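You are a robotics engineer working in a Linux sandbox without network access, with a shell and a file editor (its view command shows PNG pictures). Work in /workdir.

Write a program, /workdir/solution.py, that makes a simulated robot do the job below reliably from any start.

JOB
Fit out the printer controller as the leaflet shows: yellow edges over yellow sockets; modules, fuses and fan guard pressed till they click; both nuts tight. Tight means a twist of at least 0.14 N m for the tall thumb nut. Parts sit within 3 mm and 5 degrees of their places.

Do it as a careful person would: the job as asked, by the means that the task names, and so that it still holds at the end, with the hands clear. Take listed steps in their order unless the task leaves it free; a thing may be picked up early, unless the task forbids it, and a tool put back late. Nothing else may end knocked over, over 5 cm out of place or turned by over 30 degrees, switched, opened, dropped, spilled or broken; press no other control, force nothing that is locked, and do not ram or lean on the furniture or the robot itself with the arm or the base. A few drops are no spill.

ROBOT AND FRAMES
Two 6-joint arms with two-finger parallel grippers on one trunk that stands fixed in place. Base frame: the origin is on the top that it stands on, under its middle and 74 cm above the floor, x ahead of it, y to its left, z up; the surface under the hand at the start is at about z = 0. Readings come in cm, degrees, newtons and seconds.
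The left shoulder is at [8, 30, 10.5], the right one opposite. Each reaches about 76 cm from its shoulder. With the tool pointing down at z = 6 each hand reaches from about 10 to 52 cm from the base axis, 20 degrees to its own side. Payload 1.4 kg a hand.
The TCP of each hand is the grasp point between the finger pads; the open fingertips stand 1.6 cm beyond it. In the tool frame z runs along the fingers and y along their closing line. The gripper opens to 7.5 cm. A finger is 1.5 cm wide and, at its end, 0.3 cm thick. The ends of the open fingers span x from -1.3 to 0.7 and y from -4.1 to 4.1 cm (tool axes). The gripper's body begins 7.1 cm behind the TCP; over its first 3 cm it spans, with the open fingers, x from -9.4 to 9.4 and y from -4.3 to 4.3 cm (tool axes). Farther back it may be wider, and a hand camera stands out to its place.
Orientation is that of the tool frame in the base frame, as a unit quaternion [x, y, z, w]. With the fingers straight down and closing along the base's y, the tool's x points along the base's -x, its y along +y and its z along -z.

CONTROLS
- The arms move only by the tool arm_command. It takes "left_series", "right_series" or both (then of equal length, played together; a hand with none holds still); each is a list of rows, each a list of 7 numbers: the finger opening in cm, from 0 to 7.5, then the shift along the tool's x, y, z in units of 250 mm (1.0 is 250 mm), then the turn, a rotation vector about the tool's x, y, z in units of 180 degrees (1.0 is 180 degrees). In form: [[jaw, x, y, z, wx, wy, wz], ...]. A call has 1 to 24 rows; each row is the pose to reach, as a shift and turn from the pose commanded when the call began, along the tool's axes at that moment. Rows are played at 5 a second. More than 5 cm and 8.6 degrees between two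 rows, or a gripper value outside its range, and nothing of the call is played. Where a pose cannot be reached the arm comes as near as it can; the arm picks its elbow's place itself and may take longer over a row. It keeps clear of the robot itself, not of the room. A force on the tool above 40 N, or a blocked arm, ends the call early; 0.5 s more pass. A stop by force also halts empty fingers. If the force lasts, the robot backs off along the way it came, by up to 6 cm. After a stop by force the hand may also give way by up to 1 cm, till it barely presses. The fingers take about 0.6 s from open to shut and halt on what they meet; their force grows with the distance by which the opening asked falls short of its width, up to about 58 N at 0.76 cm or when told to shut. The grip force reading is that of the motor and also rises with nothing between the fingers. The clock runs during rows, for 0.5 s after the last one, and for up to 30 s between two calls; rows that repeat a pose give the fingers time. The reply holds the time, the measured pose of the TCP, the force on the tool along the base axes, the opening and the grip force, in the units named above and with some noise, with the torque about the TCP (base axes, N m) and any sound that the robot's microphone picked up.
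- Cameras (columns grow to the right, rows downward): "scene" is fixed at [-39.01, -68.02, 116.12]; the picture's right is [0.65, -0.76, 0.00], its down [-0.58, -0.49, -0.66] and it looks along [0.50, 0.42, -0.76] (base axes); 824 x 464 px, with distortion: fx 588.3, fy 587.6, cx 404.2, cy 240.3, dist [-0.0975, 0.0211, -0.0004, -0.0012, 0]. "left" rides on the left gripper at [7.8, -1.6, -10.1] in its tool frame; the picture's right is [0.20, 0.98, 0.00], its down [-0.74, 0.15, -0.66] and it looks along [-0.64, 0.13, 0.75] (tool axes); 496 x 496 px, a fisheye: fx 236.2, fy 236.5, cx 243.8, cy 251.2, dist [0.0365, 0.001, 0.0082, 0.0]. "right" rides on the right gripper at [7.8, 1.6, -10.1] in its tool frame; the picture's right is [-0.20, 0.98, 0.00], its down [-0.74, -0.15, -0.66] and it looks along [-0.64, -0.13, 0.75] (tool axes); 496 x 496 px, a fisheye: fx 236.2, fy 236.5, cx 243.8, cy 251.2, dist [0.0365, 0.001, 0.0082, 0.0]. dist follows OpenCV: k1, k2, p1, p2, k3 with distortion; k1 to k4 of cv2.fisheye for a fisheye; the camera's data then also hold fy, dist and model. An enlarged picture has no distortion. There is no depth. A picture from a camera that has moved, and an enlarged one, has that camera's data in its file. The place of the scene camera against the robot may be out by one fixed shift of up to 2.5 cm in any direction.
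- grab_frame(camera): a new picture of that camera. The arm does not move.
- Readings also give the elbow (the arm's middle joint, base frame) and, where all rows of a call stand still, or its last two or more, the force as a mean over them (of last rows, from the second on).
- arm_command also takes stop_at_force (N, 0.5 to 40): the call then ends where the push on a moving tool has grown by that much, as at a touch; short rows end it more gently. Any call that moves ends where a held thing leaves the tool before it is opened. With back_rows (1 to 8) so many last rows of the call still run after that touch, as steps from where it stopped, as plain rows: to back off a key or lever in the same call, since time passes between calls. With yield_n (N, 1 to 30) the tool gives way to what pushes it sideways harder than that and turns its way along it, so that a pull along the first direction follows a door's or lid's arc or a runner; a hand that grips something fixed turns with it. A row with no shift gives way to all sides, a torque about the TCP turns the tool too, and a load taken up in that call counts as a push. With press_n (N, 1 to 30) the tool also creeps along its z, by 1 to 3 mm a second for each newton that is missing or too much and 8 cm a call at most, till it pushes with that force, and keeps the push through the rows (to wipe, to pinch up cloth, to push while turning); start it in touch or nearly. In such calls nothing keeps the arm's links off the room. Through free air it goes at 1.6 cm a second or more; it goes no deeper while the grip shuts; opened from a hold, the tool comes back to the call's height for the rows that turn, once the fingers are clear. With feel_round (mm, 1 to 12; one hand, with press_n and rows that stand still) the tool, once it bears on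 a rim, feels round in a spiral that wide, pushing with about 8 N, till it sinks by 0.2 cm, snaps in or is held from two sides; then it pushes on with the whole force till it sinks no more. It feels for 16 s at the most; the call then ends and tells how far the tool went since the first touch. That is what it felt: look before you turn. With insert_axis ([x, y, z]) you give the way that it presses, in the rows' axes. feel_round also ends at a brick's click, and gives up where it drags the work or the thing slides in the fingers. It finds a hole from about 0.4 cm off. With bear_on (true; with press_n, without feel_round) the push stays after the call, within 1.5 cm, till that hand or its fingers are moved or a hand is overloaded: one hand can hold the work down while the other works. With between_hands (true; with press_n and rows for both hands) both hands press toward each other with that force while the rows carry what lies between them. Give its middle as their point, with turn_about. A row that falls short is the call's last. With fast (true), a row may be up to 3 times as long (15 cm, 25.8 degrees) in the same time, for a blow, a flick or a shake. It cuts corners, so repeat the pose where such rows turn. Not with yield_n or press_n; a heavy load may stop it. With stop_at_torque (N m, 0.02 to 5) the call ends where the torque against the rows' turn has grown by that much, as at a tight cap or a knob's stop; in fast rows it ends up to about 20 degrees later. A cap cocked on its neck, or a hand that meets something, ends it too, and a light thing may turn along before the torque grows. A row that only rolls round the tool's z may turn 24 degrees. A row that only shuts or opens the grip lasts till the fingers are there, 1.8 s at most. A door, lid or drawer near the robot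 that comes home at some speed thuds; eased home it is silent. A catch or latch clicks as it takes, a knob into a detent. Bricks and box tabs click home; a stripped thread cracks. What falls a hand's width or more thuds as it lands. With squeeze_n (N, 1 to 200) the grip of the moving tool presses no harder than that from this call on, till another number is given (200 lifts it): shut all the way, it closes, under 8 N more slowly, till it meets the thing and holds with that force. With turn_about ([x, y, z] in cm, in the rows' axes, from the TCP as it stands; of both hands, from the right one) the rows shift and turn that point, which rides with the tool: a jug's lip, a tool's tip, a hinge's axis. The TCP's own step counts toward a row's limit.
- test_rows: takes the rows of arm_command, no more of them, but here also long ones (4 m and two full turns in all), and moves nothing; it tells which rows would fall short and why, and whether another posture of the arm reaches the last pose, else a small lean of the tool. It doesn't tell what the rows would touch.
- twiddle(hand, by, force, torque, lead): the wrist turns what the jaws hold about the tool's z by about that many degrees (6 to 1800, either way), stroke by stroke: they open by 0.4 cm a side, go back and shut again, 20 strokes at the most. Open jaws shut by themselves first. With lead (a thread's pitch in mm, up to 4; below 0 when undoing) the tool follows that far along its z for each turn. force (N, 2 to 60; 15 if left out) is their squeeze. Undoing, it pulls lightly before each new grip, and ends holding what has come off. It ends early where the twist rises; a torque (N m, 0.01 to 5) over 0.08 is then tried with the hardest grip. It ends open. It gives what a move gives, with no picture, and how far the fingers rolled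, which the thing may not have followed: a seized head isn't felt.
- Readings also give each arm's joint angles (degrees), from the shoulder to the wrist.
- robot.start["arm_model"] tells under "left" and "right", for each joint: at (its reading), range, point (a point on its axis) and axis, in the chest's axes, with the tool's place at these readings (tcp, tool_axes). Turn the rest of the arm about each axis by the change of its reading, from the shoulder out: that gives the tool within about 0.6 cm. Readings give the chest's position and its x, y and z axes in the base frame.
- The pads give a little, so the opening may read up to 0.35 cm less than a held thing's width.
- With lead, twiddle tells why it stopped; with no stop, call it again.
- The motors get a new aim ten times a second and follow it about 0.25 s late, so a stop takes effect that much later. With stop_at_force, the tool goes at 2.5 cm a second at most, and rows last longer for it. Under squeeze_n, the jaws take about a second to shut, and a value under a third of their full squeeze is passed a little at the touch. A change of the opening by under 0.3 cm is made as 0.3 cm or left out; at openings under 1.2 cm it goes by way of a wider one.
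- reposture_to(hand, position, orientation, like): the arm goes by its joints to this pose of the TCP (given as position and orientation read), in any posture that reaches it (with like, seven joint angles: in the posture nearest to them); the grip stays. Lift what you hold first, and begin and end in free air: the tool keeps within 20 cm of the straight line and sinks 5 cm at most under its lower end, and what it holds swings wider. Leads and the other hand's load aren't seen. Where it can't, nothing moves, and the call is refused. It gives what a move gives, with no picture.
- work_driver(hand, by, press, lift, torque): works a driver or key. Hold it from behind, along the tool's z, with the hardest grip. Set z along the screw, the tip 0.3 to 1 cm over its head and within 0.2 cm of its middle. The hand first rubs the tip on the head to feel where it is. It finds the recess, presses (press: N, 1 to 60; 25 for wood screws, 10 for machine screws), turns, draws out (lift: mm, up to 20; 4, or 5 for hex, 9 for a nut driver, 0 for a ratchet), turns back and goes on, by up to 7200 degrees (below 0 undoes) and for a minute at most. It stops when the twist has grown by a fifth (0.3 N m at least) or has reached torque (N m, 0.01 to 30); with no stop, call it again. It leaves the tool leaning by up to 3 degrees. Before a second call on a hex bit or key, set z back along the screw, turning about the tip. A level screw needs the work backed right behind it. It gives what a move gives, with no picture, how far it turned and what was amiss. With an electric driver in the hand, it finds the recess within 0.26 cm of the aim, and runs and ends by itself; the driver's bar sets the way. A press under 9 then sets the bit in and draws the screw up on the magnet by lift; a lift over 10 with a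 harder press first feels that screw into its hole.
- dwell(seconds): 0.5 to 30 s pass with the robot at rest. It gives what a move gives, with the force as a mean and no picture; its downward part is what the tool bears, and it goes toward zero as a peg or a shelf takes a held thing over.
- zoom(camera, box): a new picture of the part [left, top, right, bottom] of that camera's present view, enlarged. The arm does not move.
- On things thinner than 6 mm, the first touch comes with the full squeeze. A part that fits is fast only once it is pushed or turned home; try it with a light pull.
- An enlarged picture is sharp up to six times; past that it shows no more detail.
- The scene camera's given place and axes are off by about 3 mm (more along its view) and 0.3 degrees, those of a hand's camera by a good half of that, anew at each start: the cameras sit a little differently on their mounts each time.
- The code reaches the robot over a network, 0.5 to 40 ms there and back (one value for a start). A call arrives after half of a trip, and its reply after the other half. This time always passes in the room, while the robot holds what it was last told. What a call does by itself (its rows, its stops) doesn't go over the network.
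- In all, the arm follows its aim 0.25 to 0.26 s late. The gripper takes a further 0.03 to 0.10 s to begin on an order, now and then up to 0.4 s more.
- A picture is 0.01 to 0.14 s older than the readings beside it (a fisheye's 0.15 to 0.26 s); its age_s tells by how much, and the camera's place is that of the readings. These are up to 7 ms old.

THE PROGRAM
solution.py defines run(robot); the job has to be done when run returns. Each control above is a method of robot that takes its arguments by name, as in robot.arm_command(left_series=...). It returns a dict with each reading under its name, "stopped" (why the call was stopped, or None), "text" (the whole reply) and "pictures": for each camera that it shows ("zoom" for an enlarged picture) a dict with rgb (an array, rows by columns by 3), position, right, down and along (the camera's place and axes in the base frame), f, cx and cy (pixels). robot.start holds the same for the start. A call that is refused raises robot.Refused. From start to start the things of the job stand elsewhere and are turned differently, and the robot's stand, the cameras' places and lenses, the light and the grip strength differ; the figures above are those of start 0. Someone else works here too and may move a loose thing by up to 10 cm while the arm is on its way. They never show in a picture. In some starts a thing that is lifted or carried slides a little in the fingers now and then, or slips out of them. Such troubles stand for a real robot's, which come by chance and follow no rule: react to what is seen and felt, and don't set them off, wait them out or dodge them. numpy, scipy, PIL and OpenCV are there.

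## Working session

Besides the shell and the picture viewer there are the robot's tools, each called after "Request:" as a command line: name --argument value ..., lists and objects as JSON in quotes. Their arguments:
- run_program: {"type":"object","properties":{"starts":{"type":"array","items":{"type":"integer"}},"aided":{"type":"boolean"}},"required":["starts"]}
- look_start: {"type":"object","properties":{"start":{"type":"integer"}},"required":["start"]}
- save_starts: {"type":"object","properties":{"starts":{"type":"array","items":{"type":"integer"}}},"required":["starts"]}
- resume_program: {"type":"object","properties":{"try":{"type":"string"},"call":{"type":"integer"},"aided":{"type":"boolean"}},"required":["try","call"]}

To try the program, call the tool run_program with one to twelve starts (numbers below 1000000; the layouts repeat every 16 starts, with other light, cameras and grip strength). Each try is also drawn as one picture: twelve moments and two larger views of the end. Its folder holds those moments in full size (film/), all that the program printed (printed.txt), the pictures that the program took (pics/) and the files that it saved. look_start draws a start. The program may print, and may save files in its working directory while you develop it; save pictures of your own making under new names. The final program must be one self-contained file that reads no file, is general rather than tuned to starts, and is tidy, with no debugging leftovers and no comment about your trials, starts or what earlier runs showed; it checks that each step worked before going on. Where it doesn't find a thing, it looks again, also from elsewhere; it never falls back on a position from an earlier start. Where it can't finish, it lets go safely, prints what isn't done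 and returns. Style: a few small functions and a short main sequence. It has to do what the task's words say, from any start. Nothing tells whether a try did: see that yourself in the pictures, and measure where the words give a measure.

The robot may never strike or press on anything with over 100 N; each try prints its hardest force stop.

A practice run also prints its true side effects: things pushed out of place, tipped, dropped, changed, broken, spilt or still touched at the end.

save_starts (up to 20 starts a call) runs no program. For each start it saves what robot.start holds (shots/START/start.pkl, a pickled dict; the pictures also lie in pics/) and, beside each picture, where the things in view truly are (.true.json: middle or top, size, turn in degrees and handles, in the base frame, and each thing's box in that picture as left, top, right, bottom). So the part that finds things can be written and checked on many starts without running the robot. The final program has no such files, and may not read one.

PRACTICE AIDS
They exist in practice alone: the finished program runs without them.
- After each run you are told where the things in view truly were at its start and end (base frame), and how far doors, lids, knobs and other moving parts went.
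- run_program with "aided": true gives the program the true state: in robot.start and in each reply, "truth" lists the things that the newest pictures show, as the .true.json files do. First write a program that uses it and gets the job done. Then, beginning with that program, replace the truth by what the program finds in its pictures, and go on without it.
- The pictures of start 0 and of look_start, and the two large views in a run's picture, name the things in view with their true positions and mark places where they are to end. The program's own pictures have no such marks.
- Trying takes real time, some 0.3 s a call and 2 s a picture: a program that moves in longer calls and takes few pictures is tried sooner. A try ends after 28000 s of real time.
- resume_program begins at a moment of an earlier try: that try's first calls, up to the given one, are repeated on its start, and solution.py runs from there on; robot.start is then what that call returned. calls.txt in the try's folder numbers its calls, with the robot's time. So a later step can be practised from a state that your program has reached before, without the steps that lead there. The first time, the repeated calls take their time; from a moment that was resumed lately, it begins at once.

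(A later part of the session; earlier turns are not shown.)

View /workdir/runs/002_start0/pics/001_zoom.png

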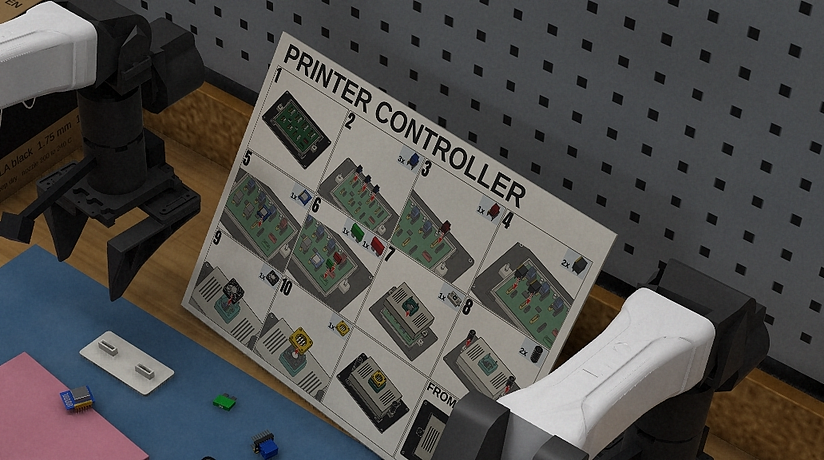

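View /workdir/runs/002_start0/pics/002_zoom.png

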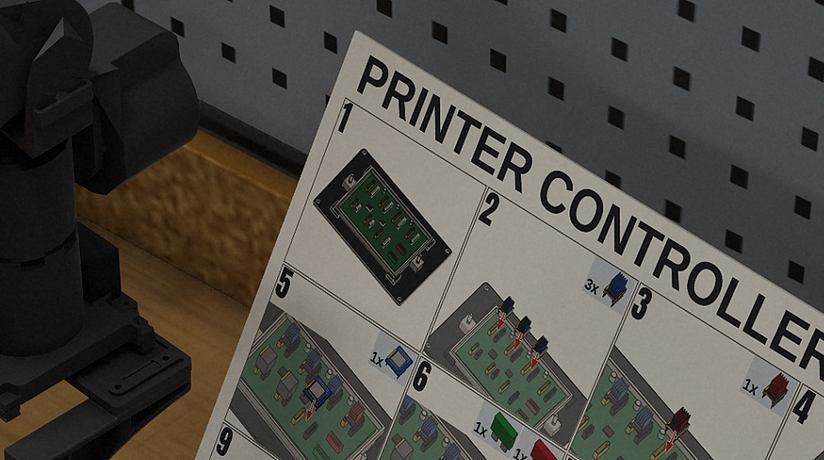

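View /workdir/runs/002_start0/pics/006_zoom.png

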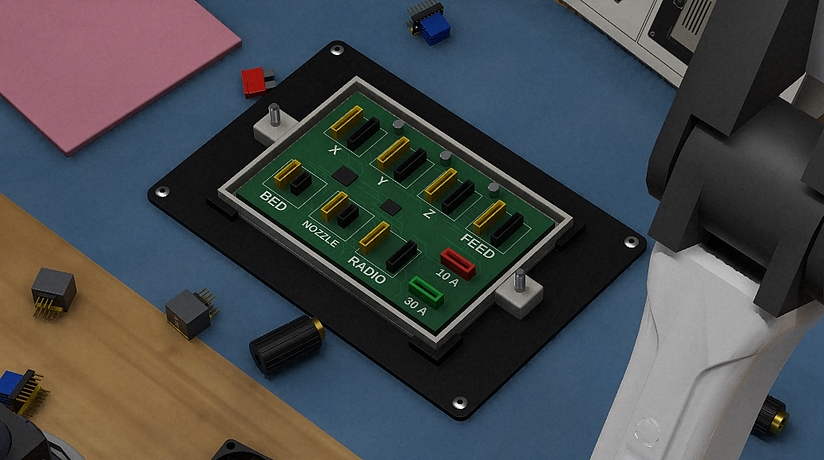

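View /workdir/runs/002_start0/film.png

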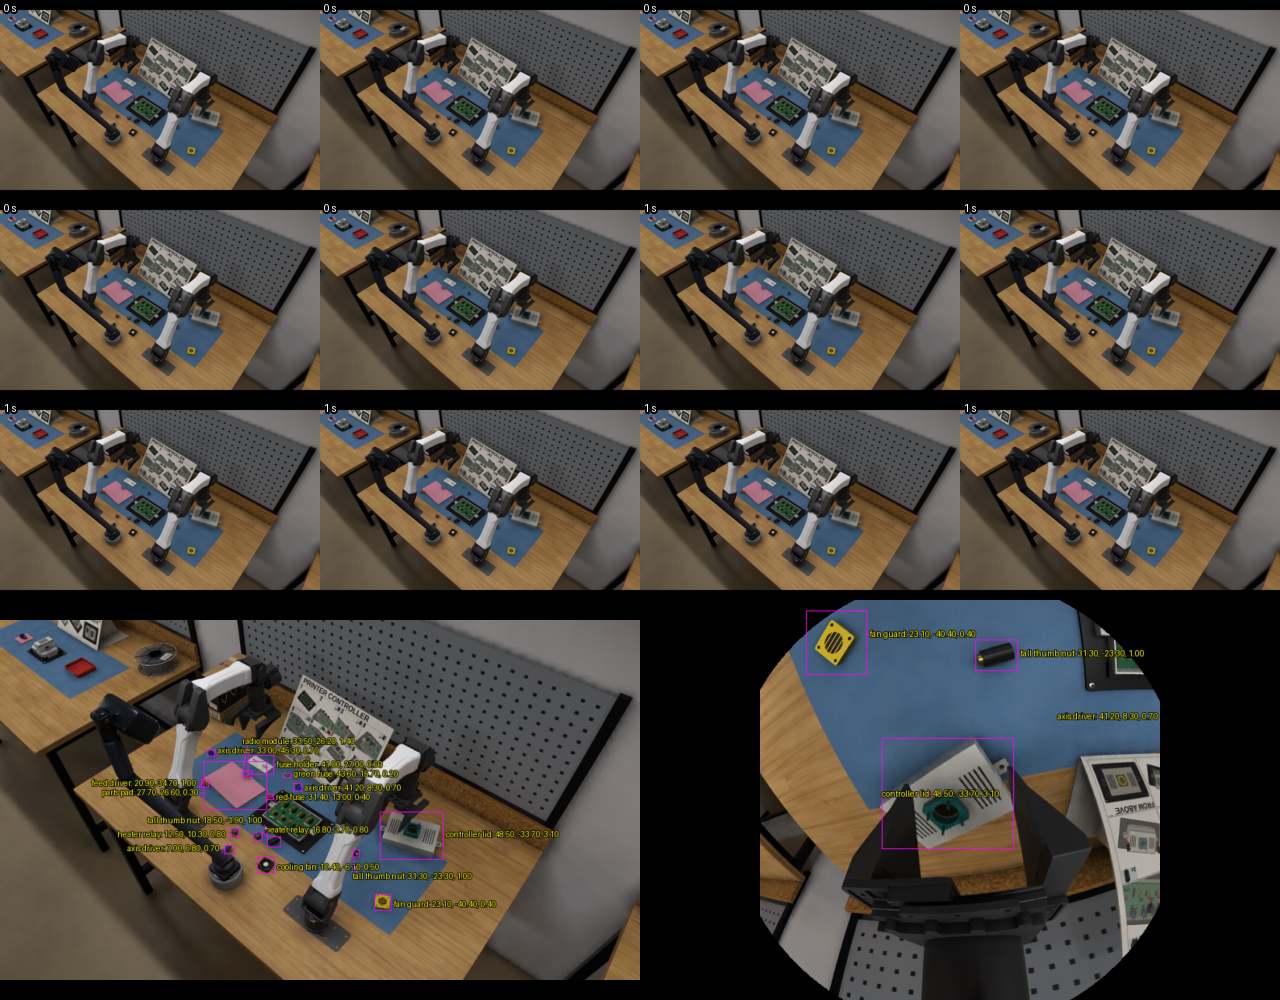

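```bash
cd /workdir; python3 - <<'E'
import json
for s in range(16):
    d={}
    seen=[]
    for c in ['scene','left','right']:
        for t in json.load(open(f'shots/{s}/pics/000_{c}.true.json'))['things']:
            k=(t['name'],tuple(t['centre']))
            if k not in d: d[k]=t
    print('start',s,len(d))
    for k,t in sorted(d.items()):
        ex={a:b for a,b in t.items() if a not in('name','centre','size','yaw','tilt','foot_top_z','box')}
        print('   ',t['name'].ljust(16),t['centre'],t['yaw'],t['tilt'],t['foot_top_z'],ex if ex else '')
E
python3 - <<'E'
from PIL import Image
for g in range(4):
    W=Image.new('RGB',(1648,928))
    for i in range(4):
        W.paste(Image.open(f'/workdir/shots/{g*4+i}/pics/000_scene.png'),((i%2)*824,(i//2)*464))
    W.save(f'/workdir/pics/scenes{g}.png')
E
```

```text
start 0 16
    axis driver      [7.0, 6.8, 0.7] 106.0 100 [-0.2, 1.7] 
    axis driver      [33.0, 45.3, 0.7] -69.0 100 [-0.2, 1.7] 
    axis driver      [41.2, 8.3, 0.7] -105.0 100 [-0.2, 1.7] 
    controller lid   [48.5, -33.7, 3.1] 110.0 0 [0.0, 6.2] 
    cooling fan      [10.4, -6.1, 0.5] -170.0 0 [0.0, 1.0] 
    fan guard        [23.1, -40.4, 0.4] -151.0 0 [0.0, 0.8] 
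    feed driver      [20.9, 34.7, 1.0] -177.0 103 [-0.3, 2.2] 
    fuse holder      [41.0, 27.0, 0.6] -90.0 0 [0.0, 1.2] 
    green fuse       [43.6, 15.7, 0.2] -80.0 87 [-0.1, 0.5] 
    heater relay     [12.5, 10.3, 0.8] -154.0 90 [0.0, 1.6] 
    heater relay     [16.8, 3.7, 0.8] -5.0 90 [0.0, 1.6] 
    parts pad        [27.7, 26.6, 0.3] -96.0 0 [0.0, 0.6] 
    radio module     [33.5, 26.2, 1.4] 63.0 0 [0.6, 2.1] 
    red fuse         [31.4, 13.0, 0.4] -129.0 97 [0.0, 0.7] 
    tall thumb nut   [18.5, -1.9, 1.0] 164.0 90 [0.0, 1.9] 
    tall thumb nut   [31.3, -23.3, 1.0] 96.0 90 [0.0, 1.9] 
start 1 16
    axis driver      [12.4, -6.9, 0.7] 79.0 100 [-0.2, 1.7] 
    axis driver      [39.8, 10.9, 1.3] 49.0 100 [0.4, 2.3] 
    axis driver      [43.9, -27.3, 0.7] 65.0 100 [-0.2, 1.7] 
    controller lid   [50.4, -56.6, 3.1] 171.0 0 [0.0, 6.2] 
    cooling fan      [21.4, -65.6, 0.5] 165.0 0 [0.0, 1.0] 
    fan guard        [30.9, -60.6, 0.4] -90.0 0 [0.0, 0.8] 
    feed driver      [19.2, -0.2, 0.7] 127.0 100 [-0.2, 1.7] 
    filament carton  [63.0, 40.0, 10.3] -87.0 0 [0.0, 20.5] 
    green fuse       [45.1, -15.6, 0.2] -100.0 87 [-0.1, 0.5] 
    heater relay     [17.7, -16.5, 0.8] 76.0 90 [0.0, 1.6] 
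    heater relay     [46.7, -9.2, 0.8] 61.0 90 [0.0, 1.6] 
    leaflet          [60.2, -24.9, 13.3] -90.0 0 [0.0, 26.5] 
    parts pad        [34.0, 7.0, 0.3] -90.0 0 [0.0, 0.6] 
    radio module     [27.1, 1.1, 1.0] 142.0 17 [-0.1, 2.1] 
    red fuse         [25.5, 21.2, 0.2] -43.0 87 [-0.1, 0.5] 
    tall thumb nut   [30.3, -46.8, 1.0] -166.0 90 [0.0, 1.9] 
start 2 16
    axis driver      [12.4, 7.9, 0.7] 48.0 100 [-0.2, 1.7] 
    axis driver      [14.5, 14.1, 0.7] 120.0 100 [-0.2, 1.7] 
    axis driver      [41.0, 5.5, 1.1] 81.0 100 [0.2, 2.1] 
    controller lid   [44.7, -26.9, 3.1] -94.0 0 [0.0, 6.2] 
    cooling fan      [40.7, -42.7, 0.5] -88.0 0 [0.0, 1.0] 
    fan guard        [22.1, -24.4, 0.4] -118.0 0 [0.0, 0.8] 
    feed driver      [58.3, 18.8, 0.7] 23.0 100 [-0.2, 1.7] 
    fuse holder      [46.0, 27.0, 0.6] -90.0 0 [0.0, 1.2] 
    green fuse       [23.2, 14.0, 0.2] 76.0 87 [-0.1, 0.5] 
    heater relay     [20.6, 7.1, 0.8] -133.0 90 [0.0, 1.6] 
    heater relay     [49.4, 2.8, 0.8] 42.0 90 [0.0, 1.6] 
    parts pad        [34.0, 27.0, 0.3] -90.0 0 [0.0, 0.6] 
    radio module     [25.9, -8.3, 0.9] -11.0 12 [0.0, 1.9] 
    red fuse         [56.8, 35.5, 0.2] 100.0 87 [-0.1, 0.5] 
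    tall thumb nut   [13.4, -18.8, 1.0] -7.0 90 [0.0, 1.9] 
    tall thumb nut   [19.2, -17.2, 1.0] 109.0 90 [0.0, 1.9] 
start 3 16
    axis driver      [34.5, 15.4, 0.7] -131.0 100 [-0.2, 1.7] 
    axis driver      [44.9, 8.7, 0.7] 122.0 100 [-0.2, 1.7] 
    axis driver      [48.0, 14.1, 0.7] 150.0 100 [-0.2, 1.7] 
    controller lid   [52.3, -39.3, 3.1] -137.0 0 [0.0, 6.2] 
    cooling fan      [33.9, -41.5, 0.5] 67.0 0 [0.0, 1.0] 
    fan guard        [24.9, -23.6, 0.4] 13.0 0 [0.0, 0.8] 
    feed driver      [24.8, 12.3, 0.7] -61.0 100 [-0.2, 1.7] 
    fuse holder      [46.0, 27.0, 0.6] -90.0 0 [0.0, 1.2] 
    green fuse       [20.0, 6.1, 0.2] -142.0 87 [-0.1, 0.5] 
    heater relay     [50.1, -9.4, 0.8] 73.0 90 [0.0, 1.6] 
    heater relay     [52.4, 28.6, 0.8] -97.0 90 [0.0, 1.6] 
    parts pad        [34.0, 27.0, 0.3] -90.0 0 [0.0, 0.6] 
    radio module     [18.6, 17.6, 0.8] 93.0 0 [0.0, 1.5] 
    red fuse         [29.4, 42.1, 0.2] 89.0 87 [-0.1, 0.5] 
    tall thumb nut   [17.7, -14.9, 1.0] -27.0 90 [0.0, 1.9] 
    tall thumb nut   [20.2, -34.5, 1.0] 115.0 90 [0.0, 1.9] 
start 4 16
    axis driver      [12.4, 14.8, 0.7] -132.0 100 [-0.2, 1.7] 
    axis driver      [20.7, 24.3, 0.7] 156.0 100 [-0.2, 1.7] 
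    axis driver      [33.2, 37.2, 1.3] 160.0 100 [0.4, 2.3] 
    controller lid   [44.6, -26.8, 3.1] 1.0 0 [0.0, 6.2] 
    cooling fan      [29.2, -20.0, 0.5] 80.0 0 [0.0, 1.0] 
    fan guard        [33.0, -37.2, 0.4] -49.0 0 [0.0, 0.8] 
    fuse holder      [46.0, 27.0, 0.6] -90.0 0 [0.0, 1.2] 
    green fuse       [44.9, 11.9, 0.2] -127.0 87 [-0.1, 0.5] 
    heater relay     [33.1, 15.6, 0.8] 152.0 90 [0.0, 1.6] 
    heater relay     [41.4, 5.3, 1.2] 25.0 90 [0.4, 2.0] 
    leaflet          [62.7, 2.5, 13.3] -94.0 0 [0.0, 26.5] 
    parts pad        [34.7, 30.5, 0.3] -93.0 0 [0.0, 0.6] 
    radio module     [19.2, 18.4, 0.8] 87.0 0 [0.0, 1.5] 
    red fuse         [46.4, 7.1, 0.2] 68.0 87 [-0.1, 0.5] 
    tall thumb nut   [10.6, -8.5, 1.0] 170.0 90 [0.0, 1.9] 
    tall thumb nut   [13.1, -2.5, 1.0] 143.0 90 [0.0, 1.9] 
start 5 16
    axis driver      [44.1, -2.0, 1.0] -33.0 104 [-0.3, 2.2] 
    axis driver      [44.2, 7.1, 0.7] -169.0 100 [-0.2, 1.7] 
    axis driver      [44.5, 30.9, 0.7] 64.0 100 [-0.2, 1.7] 
    controller lid   [54.5, -48.1, 3.1] -88.0 0 [0.0, 6.2] 
    cooling fan      [26.6, -48.3, 0.5] -165.0 0 [0.0, 1.0] 
    fan guard        [21.5, -21.1, 0.4] -18.0 0 [0.0, 0.8] 
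    feed driver      [27.0, 25.7, 1.1] -153.0 127 [-0.2, 2.4] 
    fuse holder      [46.0, 17.0, 0.6] -90.0 0 [0.0, 1.2] 
    green fuse       [13.2, 4.0, 0.2] -82.0 87 [-0.1, 0.5] 
    heater relay     [20.0, 22.3, 0.8] 51.0 90 [0.0, 1.6] 
    heater relay     [37.4, 21.9, 1.4] -16.0 90 [0.6, 2.2] 
    parts pad        [34.2, 17.2, 0.3] -89.0 0 [0.0, 0.6] 
    radio module     [26.0, 30.7, 0.8] -178.0 0 [0.0, 1.5] 
    red fuse         [19.8, -5.0, 0.2] 94.0 87 [-0.1, 0.5] 
    tall thumb nut   [20.0, -37.2, 1.0] 116.0 90 [0.0, 1.9] 
    tall thumb nut   [40.6, -35.2, 1.0] 170.0 90 [0.0, 1.9] 
start 6 16
    axis driver      [11.5, 50.5, 0.7] 167.0 100 [-0.2, 1.7] 
    axis driver      [28.6, 53.0, 1.3] -125.0 100 [0.4, 2.3] 
    axis driver      [35.4, 37.7, 0.7] -117.0 100 [-0.2, 1.7] 
    controller lid   [48.5, -14.4, 3.1] 165.0 0 [0.0, 6.2] 
    cooling fan      [16.0, 16.6, 0.5] -115.0 0 [0.0, 1.0] 
    fan guard        [11.3, 6.9, 0.4] -165.0 0 [0.0, 0.8] 
    feed driver      [33.7, 32.9, 0.9] 76.0 83 [-0.1, 1.8] 
    fuse holder      [46.0, 47.0, 0.6] -90.0 0 [0.0, 1.2] 
    green fuse       [39.8, 51.4, 0.8] 59.0 87 [0.5, 1.1] 
    heater relay     [45.7, 25.7, 0.8] -18.0 90 [0.0, 1.6] 
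    heater relay     [59.4, 56.2, 0.8] 61.0 90 [0.0, 1.6] 
    leaflet          [63.2, 30.1, 13.3] -84.0 0 [0.0, 26.5] 
    radio module     [28.5, 31.7, 0.9] 66.0 12 [0.0, 1.9] 
    red fuse         [19.5, 59.7, 0.2] -19.0 87 [-0.1, 0.5] 
    tall thumb nut   [20.8, 2.1, 1.0] -144.0 90 [0.0, 1.9] 
    tall thumb nut   [26.6, 2.0, 1.0] 156.0 90 [0.0, 1.9] 
start 7 16
    axis driver      [25.3, 17.0, 0.9] -180.0 109 [-0.2, 2.1] 
    axis driver      [26.4, 31.8, 1.0] 170.0 104 [-0.3, 2.2] 
    axis driver      [49.1, 46.4, 0.7] 175.0 100 [-0.2, 1.7] 
    controller lid   [35.9, -30.4, 3.1] 158.0 0 [0.0, 6.2] 
    cooling fan      [30.2, -11.6, 0.5] 13.0 0 [0.0, 1.0] 
    fan guard        [13.7, -9.2, 0.4] -128.0 0 [0.0, 0.8] 
    feed driver      [28.8, -5.7, 0.7] 85.0 100 [-0.2, 1.7] 
    fuse holder      [46.0, 37.0, 0.6] -90.0 0 [0.0, 1.2] 
    green fuse       [17.1, 18.4, 0.2] 91.0 87 [-0.1, 0.5] 
    heater relay     [20.8, 13.9, 0.8] -138.0 90 [0.0, 1.6] 
    heater relay     [23.8, 21.9, 0.8] -49.0 90 [0.0, 1.6] 
    parts pad        [34.5, 39.9, 0.3] -90.0 0 [0.0, 0.6] 
    radio module     [56.3, 37.2, 0.8] -81.0 0 [0.0, 1.5] 
    red fuse         [44.7, 20.5, 0.2] 90.0 87 [-0.1, 0.5] 
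    tall thumb nut   [23.7, -3.4, 1.0] -43.0 90 [0.0, 1.9] 
    tall thumb nut   [40.9, -15.5, 1.0] -140.0 90 [0.0, 1.9] 
start 8 16
    axis driver      [32.3, 46.6, 1.0] 65.0 104 [-0.3, 2.3] 
    axis driver      [46.8, 5.9, 0.7] -27.0 100 [-0.2, 1.7] 
    axis driver      [47.9, 15.2, 0.7] 86.0 100 [-0.2, 1.7] 
    controller lid   [48.8, -24.0, 3.1] -55.0 0 [0.0, 6.2] 
    cooling fan      [14.8, -22.6, 0.5] -179.0 0 [0.0, 1.0] 
    fan guard        [16.4, -12.3, 0.4] 143.0 0 [0.0, 0.8] 
    feed driver      [24.6, -1.2, 0.7] -118.0 100 [-0.2, 1.7] 
    fuse holder      [46.0, 37.0, 0.6] -90.0 0 [0.0, 1.2] 
    green fuse       [41.8, 35.7, 0.8] 104.0 120 [0.0, 1.6] 
    heater relay     [19.4, 16.3, 0.8] 54.0 90 [0.0, 1.6] 
    heater relay     [52.5, 40.9, 0.8] -48.0 90 [0.0, 1.6] 
    parts pad        [35.3, 35.7, 0.3] -87.0 0 [0.0, 0.6] 
    radio module     [46.5, 27.0, 0.8] -21.0 0 [0.0, 1.5] 
    red fuse         [16.0, 50.1, 0.2] 106.0 87 [-0.1, 0.5] 
    tall thumb nut   [10.5, 4.5, 1.0] -97.0 90 [0.0, 1.9] 
    tall thumb nut   [28.5, -19.9, 1.0] -43.0 90 [0.0, 1.9] 
start 9 16
    axis driver      [16.7, 13.7, 0.7] 84.0 100 [-0.2, 1.7] 
    axis driver      [20.0, 28.1, 0.7] -50.0 100 [-0.2, 1.7] 
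    axis driver      [47.1, -5.3, 0.7] -18.0 100 [-0.2, 1.7] 
    controller lid   [51.2, -28.8, 3.1] -93.0 0 [0.0, 6.2] 
    cooling fan      [38.1, -33.3, 0.5] 70.0 0 [0.0, 1.0] 
    fan guard        [12.2, -42.8, 0.4] -153.0 0 [0.0, 0.8] 
    feed driver      [36.8, 16.0, 0.9] -90.0 113 [-0.2, 2.1] 
    fuse holder      [48.8, 22.8, 0.6] -86.0 0 [0.0, 1.2] 
    green fuse       [46.0, 22.1, 0.5] -177.0 87 [-0.1, 1.0] 
    heater relay     [19.4, -0.5, 0.8] 97.0 90 [0.0, 1.6] 
    heater relay     [26.5, 28.9, 1.0] -160.0 102 [0.0, 2.0] 
    parts pad        [34.0, 27.0, 0.3] -90.0 0 [0.0, 0.6] 
    radio module     [57.3, 33.2, 0.8] 152.0 0 [0.0, 1.5] 
    red fuse         [35.2, 22.5, 0.8] -130.0 87 [0.5, 1.1] 
    tall thumb nut   [25.8, -21.3, 1.0] -141.0 90 [0.0, 1.9] 
    tall thumb nut   [45.0, -43.6, 1.0] -40.0 90 [0.0, 1.9] 
start 10 16
    axis driver      [20.1, 19.8, 0.7] 21.0 100 [-0.2, 1.7] 
    axis driver      [29.6, 50.3, 0.7] -121.0 100 [-0.2, 1.7] 
    axis driver      [36.3, 25.0, 0.7] -169.0 100 [-0.2, 1.7] 
    controller lid   [44.0, -18.0, 3.1] -90.0 0 [0.0, 6.2] 
    cooling fan      [10.9, -13.3, 0.5] -64.0 0 [0.0, 1.0] 
    fan guard        [26.5, -17.0, 0.4] 14.0 0 [0.0, 0.8] 
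    feed driver      [47.7, 12.5, 0.7] -93.0 100 [-0.2, 1.7] 
    fuse holder      [46.0, 37.0, 0.6] -90.0 0 [0.0, 1.2] 
    green fuse       [56.3, 39.9, 0.2] 76.0 87 [-0.1, 0.5] 
    heater relay     [43.0, 19.9, 1.0] 20.0 90 [0.0, 2.0] 
    heater relay     [48.4, 25.8, 0.8] -72.0 90 [0.0, 1.6] 
    parts pad        [34.0, 37.0, 0.3] -90.0 0 [0.0, 0.6] 
    radio module     [19.6, 41.1, 0.8] -8.0 0 [0.0, 1.5] 
    red fuse         [59.8, 26.7, 0.2] -27.0 87 [-0.1, 0.5] 
    tall thumb nut   [21.4, -10.1, 1.0] 16.0 90 [0.0, 1.9] 
    tall thumb nut   [26.8, -25.9, 1.0] -112.0 90 [0.0, 1.9] 
start 11 16
    axis driver      [28.3, 49.4, 1.1] 85.0 125 [-0.2, 2.4] 
    axis driver      [41.2, 15.1, 1.1] -156.0 100 [0.2, 2.1] 
    axis driver      [45.5, 24.9, 0.7] -142.0 100 [-0.2, 1.7] 
    controller lid   [46.7, -30.5, 3.1] 71.0 0 [0.0, 6.2] 
    cooling fan      [33.2, -31.1, 0.5] -20.0 0 [0.0, 1.0] 
    fan guard        [45.2, -7.4, 0.4] 68.0 0 [0.0, 0.8] 
    feed driver      [27.4, 33.7, 1.3] -47.0 100 [0.4, 2.3] 
    fuse holder      [46.0, 37.0, 0.6] -90.0 0 [0.0, 1.2] 
    green fuse       [22.8, 44.4, 0.8] 31.0 87 [0.5, 1.1] 
    heater relay     [32.1, 21.5, 1.2] 172.0 90 [0.4, 2.0] 
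    heater relay     [36.7, 22.1, 1.2] 90.0 100 [0.0, 2.4] 
    parts pad        [25.4, 39.2, 0.3] -60.0 0 [0.0, 0.6] 
    radio module     [25.4, 7.5, 0.9] 45.0 12 [0.0, 1.9] 
    red fuse         [46.0, 19.8, 0.2] 97.0 87 [-0.1, 0.5] 
    tall thumb nut   [22.3, -4.7, 1.0] 134.0 90 [0.0, 1.9] 
    tall thumb nut   [32.4, -17.9, 1.0] -167.0 90 [0.0, 1.9] 
start 12 16
    axis driver      [20.7, 17.1, 0.7] -126.0 100 [-0.2, 1.7] 
    axis driver      [31.6, 7.3, 0.9] 90.0 80 [-0.1, 1.9] 
    axis driver      [49.3, -0.4, 0.7] -105.0 100 [-0.2, 1.7] 
    controller lid   [45.4, -39.5, 3.1] 12.0 0 [0.0, 6.2] 
    cooling fan      [14.9, -23.9, 0.5] -13.0 0 [0.0, 1.0] 
    fan guard        [15.4, -7.2, 0.4] -7.0 0 [0.0, 0.8] 
    feed driver      [24.7, -10.7, 0.8] 168.0 104 [-0.2, 1.9] 
    fuse holder      [46.0, 22.0, 0.6] -90.0 0 [0.0, 1.2] 
    green fuse       [31.8, 32.0, 0.9] 149.0 111 [0.0, 1.7] 
    heater relay     [47.2, -9.5, 0.8] -56.0 90 [0.0, 1.6] 
    heater relay     [52.6, 31.6, 0.8] -151.0 90 [0.0, 1.6] 
    parts pad        [34.0, 22.0, 0.3] -90.0 0 [0.0, 0.6] 
    radio module     [44.0, 36.4, 0.8] -149.0 0 [0.0, 1.5] 
    red fuse         [28.7, 24.8, 0.8] -6.0 87 [0.5, 1.1] 
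    tall thumb nut   [20.0, -16.4, 1.0] 137.0 90 [0.0, 1.9] 
    tall thumb nut   [21.2, -31.4, 1.0] 54.0 90 [0.0, 1.9] 
start 13 16
    axis driver      [24.2, 36.1, 0.7] -113.0 100 [-0.2, 1.7] 
    axis driver      [52.5, 21.8, 0.7] -169.0 100 [-0.2, 1.7] 
    axis driver      [56.7, 26.8, 0.7] 82.0 100 [-0.2, 1.7] 
    controller lid   [41.3, -55.8, 3.1] 71.0 0 [0.0, 6.2] 
    cooling fan      [20.6, -35.8, 0.5] -9.0 0 [0.0, 1.0] 
    fan guard        [16.0, -14.0, 0.4] -70.0 0 [0.0, 0.8] 
    fuse holder      [46.0, 17.0, 0.6] -90.0 0 [0.0, 1.2] 
    green fuse       [36.9, 19.1, 0.8] -21.0 87 [0.5, 1.1] 
    heater relay     [31.0, 10.0, 1.4] -84.0 90 [0.6, 2.2] 
    heater relay     [45.8, -2.1, 0.8] 35.0 90 [0.0, 1.6] 
    leaflet          [63.6, -12.0, 13.3] -87.0 0 [0.0, 26.5] 
    parts pad        [34.1, 19.4, 0.3] -93.0 0 [0.0, 0.6] 
    radio module     [48.2, 32.0, 0.8] -38.0 0 [0.0, 1.5] 
    red fuse         [49.1, -12.0, 0.2] 17.0 87 [-0.1, 0.5] 
    tall thumb nut   [24.0, -27.7, 1.0] -172.0 90 [0.0, 1.9] 
    tall thumb nut   [26.4, -52.1, 1.0] -23.0 90 [0.0, 1.9] 
start 14 16
    axis driver      [16.6, 10.6, 0.7] -149.0 100 [-0.2, 1.7] 
    axis driver      [20.8, -12.4, 0.7] 16.0 100 [-0.2, 1.7] 
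    axis driver      [35.7, 16.1, 1.3] -103.0 100 [0.4, 2.3] 
    controller lid   [48.0, -58.5, 3.1] -17.0 0 [0.0, 6.2] 
    cooling fan      [12.8, -62.6, 0.5] -134.0 0 [0.0, 1.0] 
    fan guard        [39.8, -40.6, 0.4] -57.0 0 [0.0, 0.8] 
    feed driver      [29.1, -35.3, 0.7] 176.0 100 [-0.2, 1.7] 
    filament carton  [63.0, 40.0, 10.3] -87.0 0 [0.0, 20.5] 
    fuse holder      [46.0, 7.0, 0.6] -90.0 0 [0.0, 1.2] 
    green fuse       [35.2, 21.4, 0.2] -21.0 87 [-0.1, 0.5] 
    heater relay     [39.1, 24.4, 0.8] 103.0 90 [0.0, 1.6] 
    heater relay     [41.9, -16.5, 1.2] -5.0 90 [0.4, 2.0] 
    radio module     [51.8, 23.6, 0.8] -58.0 0 [0.0, 1.5] 
    red fuse         [54.6, 12.5, 0.2] -105.0 87 [-0.1, 0.5] 
    tall thumb nut   [18.1, -53.1, 1.0] -38.0 90 [0.0, 1.9] 
    tall thumb nut   [27.5, -43.8, 1.0] -115.0 90 [0.0, 1.9] 
start 15 16
    axis driver      [7.7, -0.7, 0.7] -62.0 100 [-0.2, 1.7] 
    axis driver      [22.0, 29.7, 1.3] -106.0 100 [0.4, 2.3] 
    axis driver      [38.9, -5.7, 0.7] -5.0 100 [-0.2, 1.7] 
    controller lid   [39.0, -41.3, 3.1] -91.0 0 [0.0, 6.2] 
    cooling fan      [21.7, -37.3, 0.5] -56.0 0 [0.0, 1.0] 
    fan guard        [25.1, -48.9, 0.4] 116.0 0 [0.0, 0.8] 
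    feed driver      [28.3, -22.9, 0.9] -132.0 103 [-0.3, 2.1] 
    fuse holder      [41.0, 17.0, 0.6] -90.0 0 [0.0, 1.2] 
    green fuse       [45.9, 24.3, 0.2] 156.0 87 [-0.1, 0.5] 
    heater relay     [21.8, -4.7, 1.2] -14.0 90 [0.4, 2.0] 
    heater relay     [34.1, 0.5, 1.2] 100.0 90 [0.4, 2.0] 
    parts pad        [29.1, 21.6, 0.3] -85.0 0 [0.0, 0.6] 
    radio module     [36.4, 8.5, 0.8] 126.0 0 [0.0, 1.5] 
    red fuse         [60.5, 13.9, 0.2] 106.0 87 [-0.1, 0.5] 
    tall thumb nut   [13.9, -25.2, 1.0] -153.0 90 [0.0, 1.9] 
    tall thumb nut   [14.1, -55.8, 1.0] 6.0 90 [0.0, 1.9] 
```

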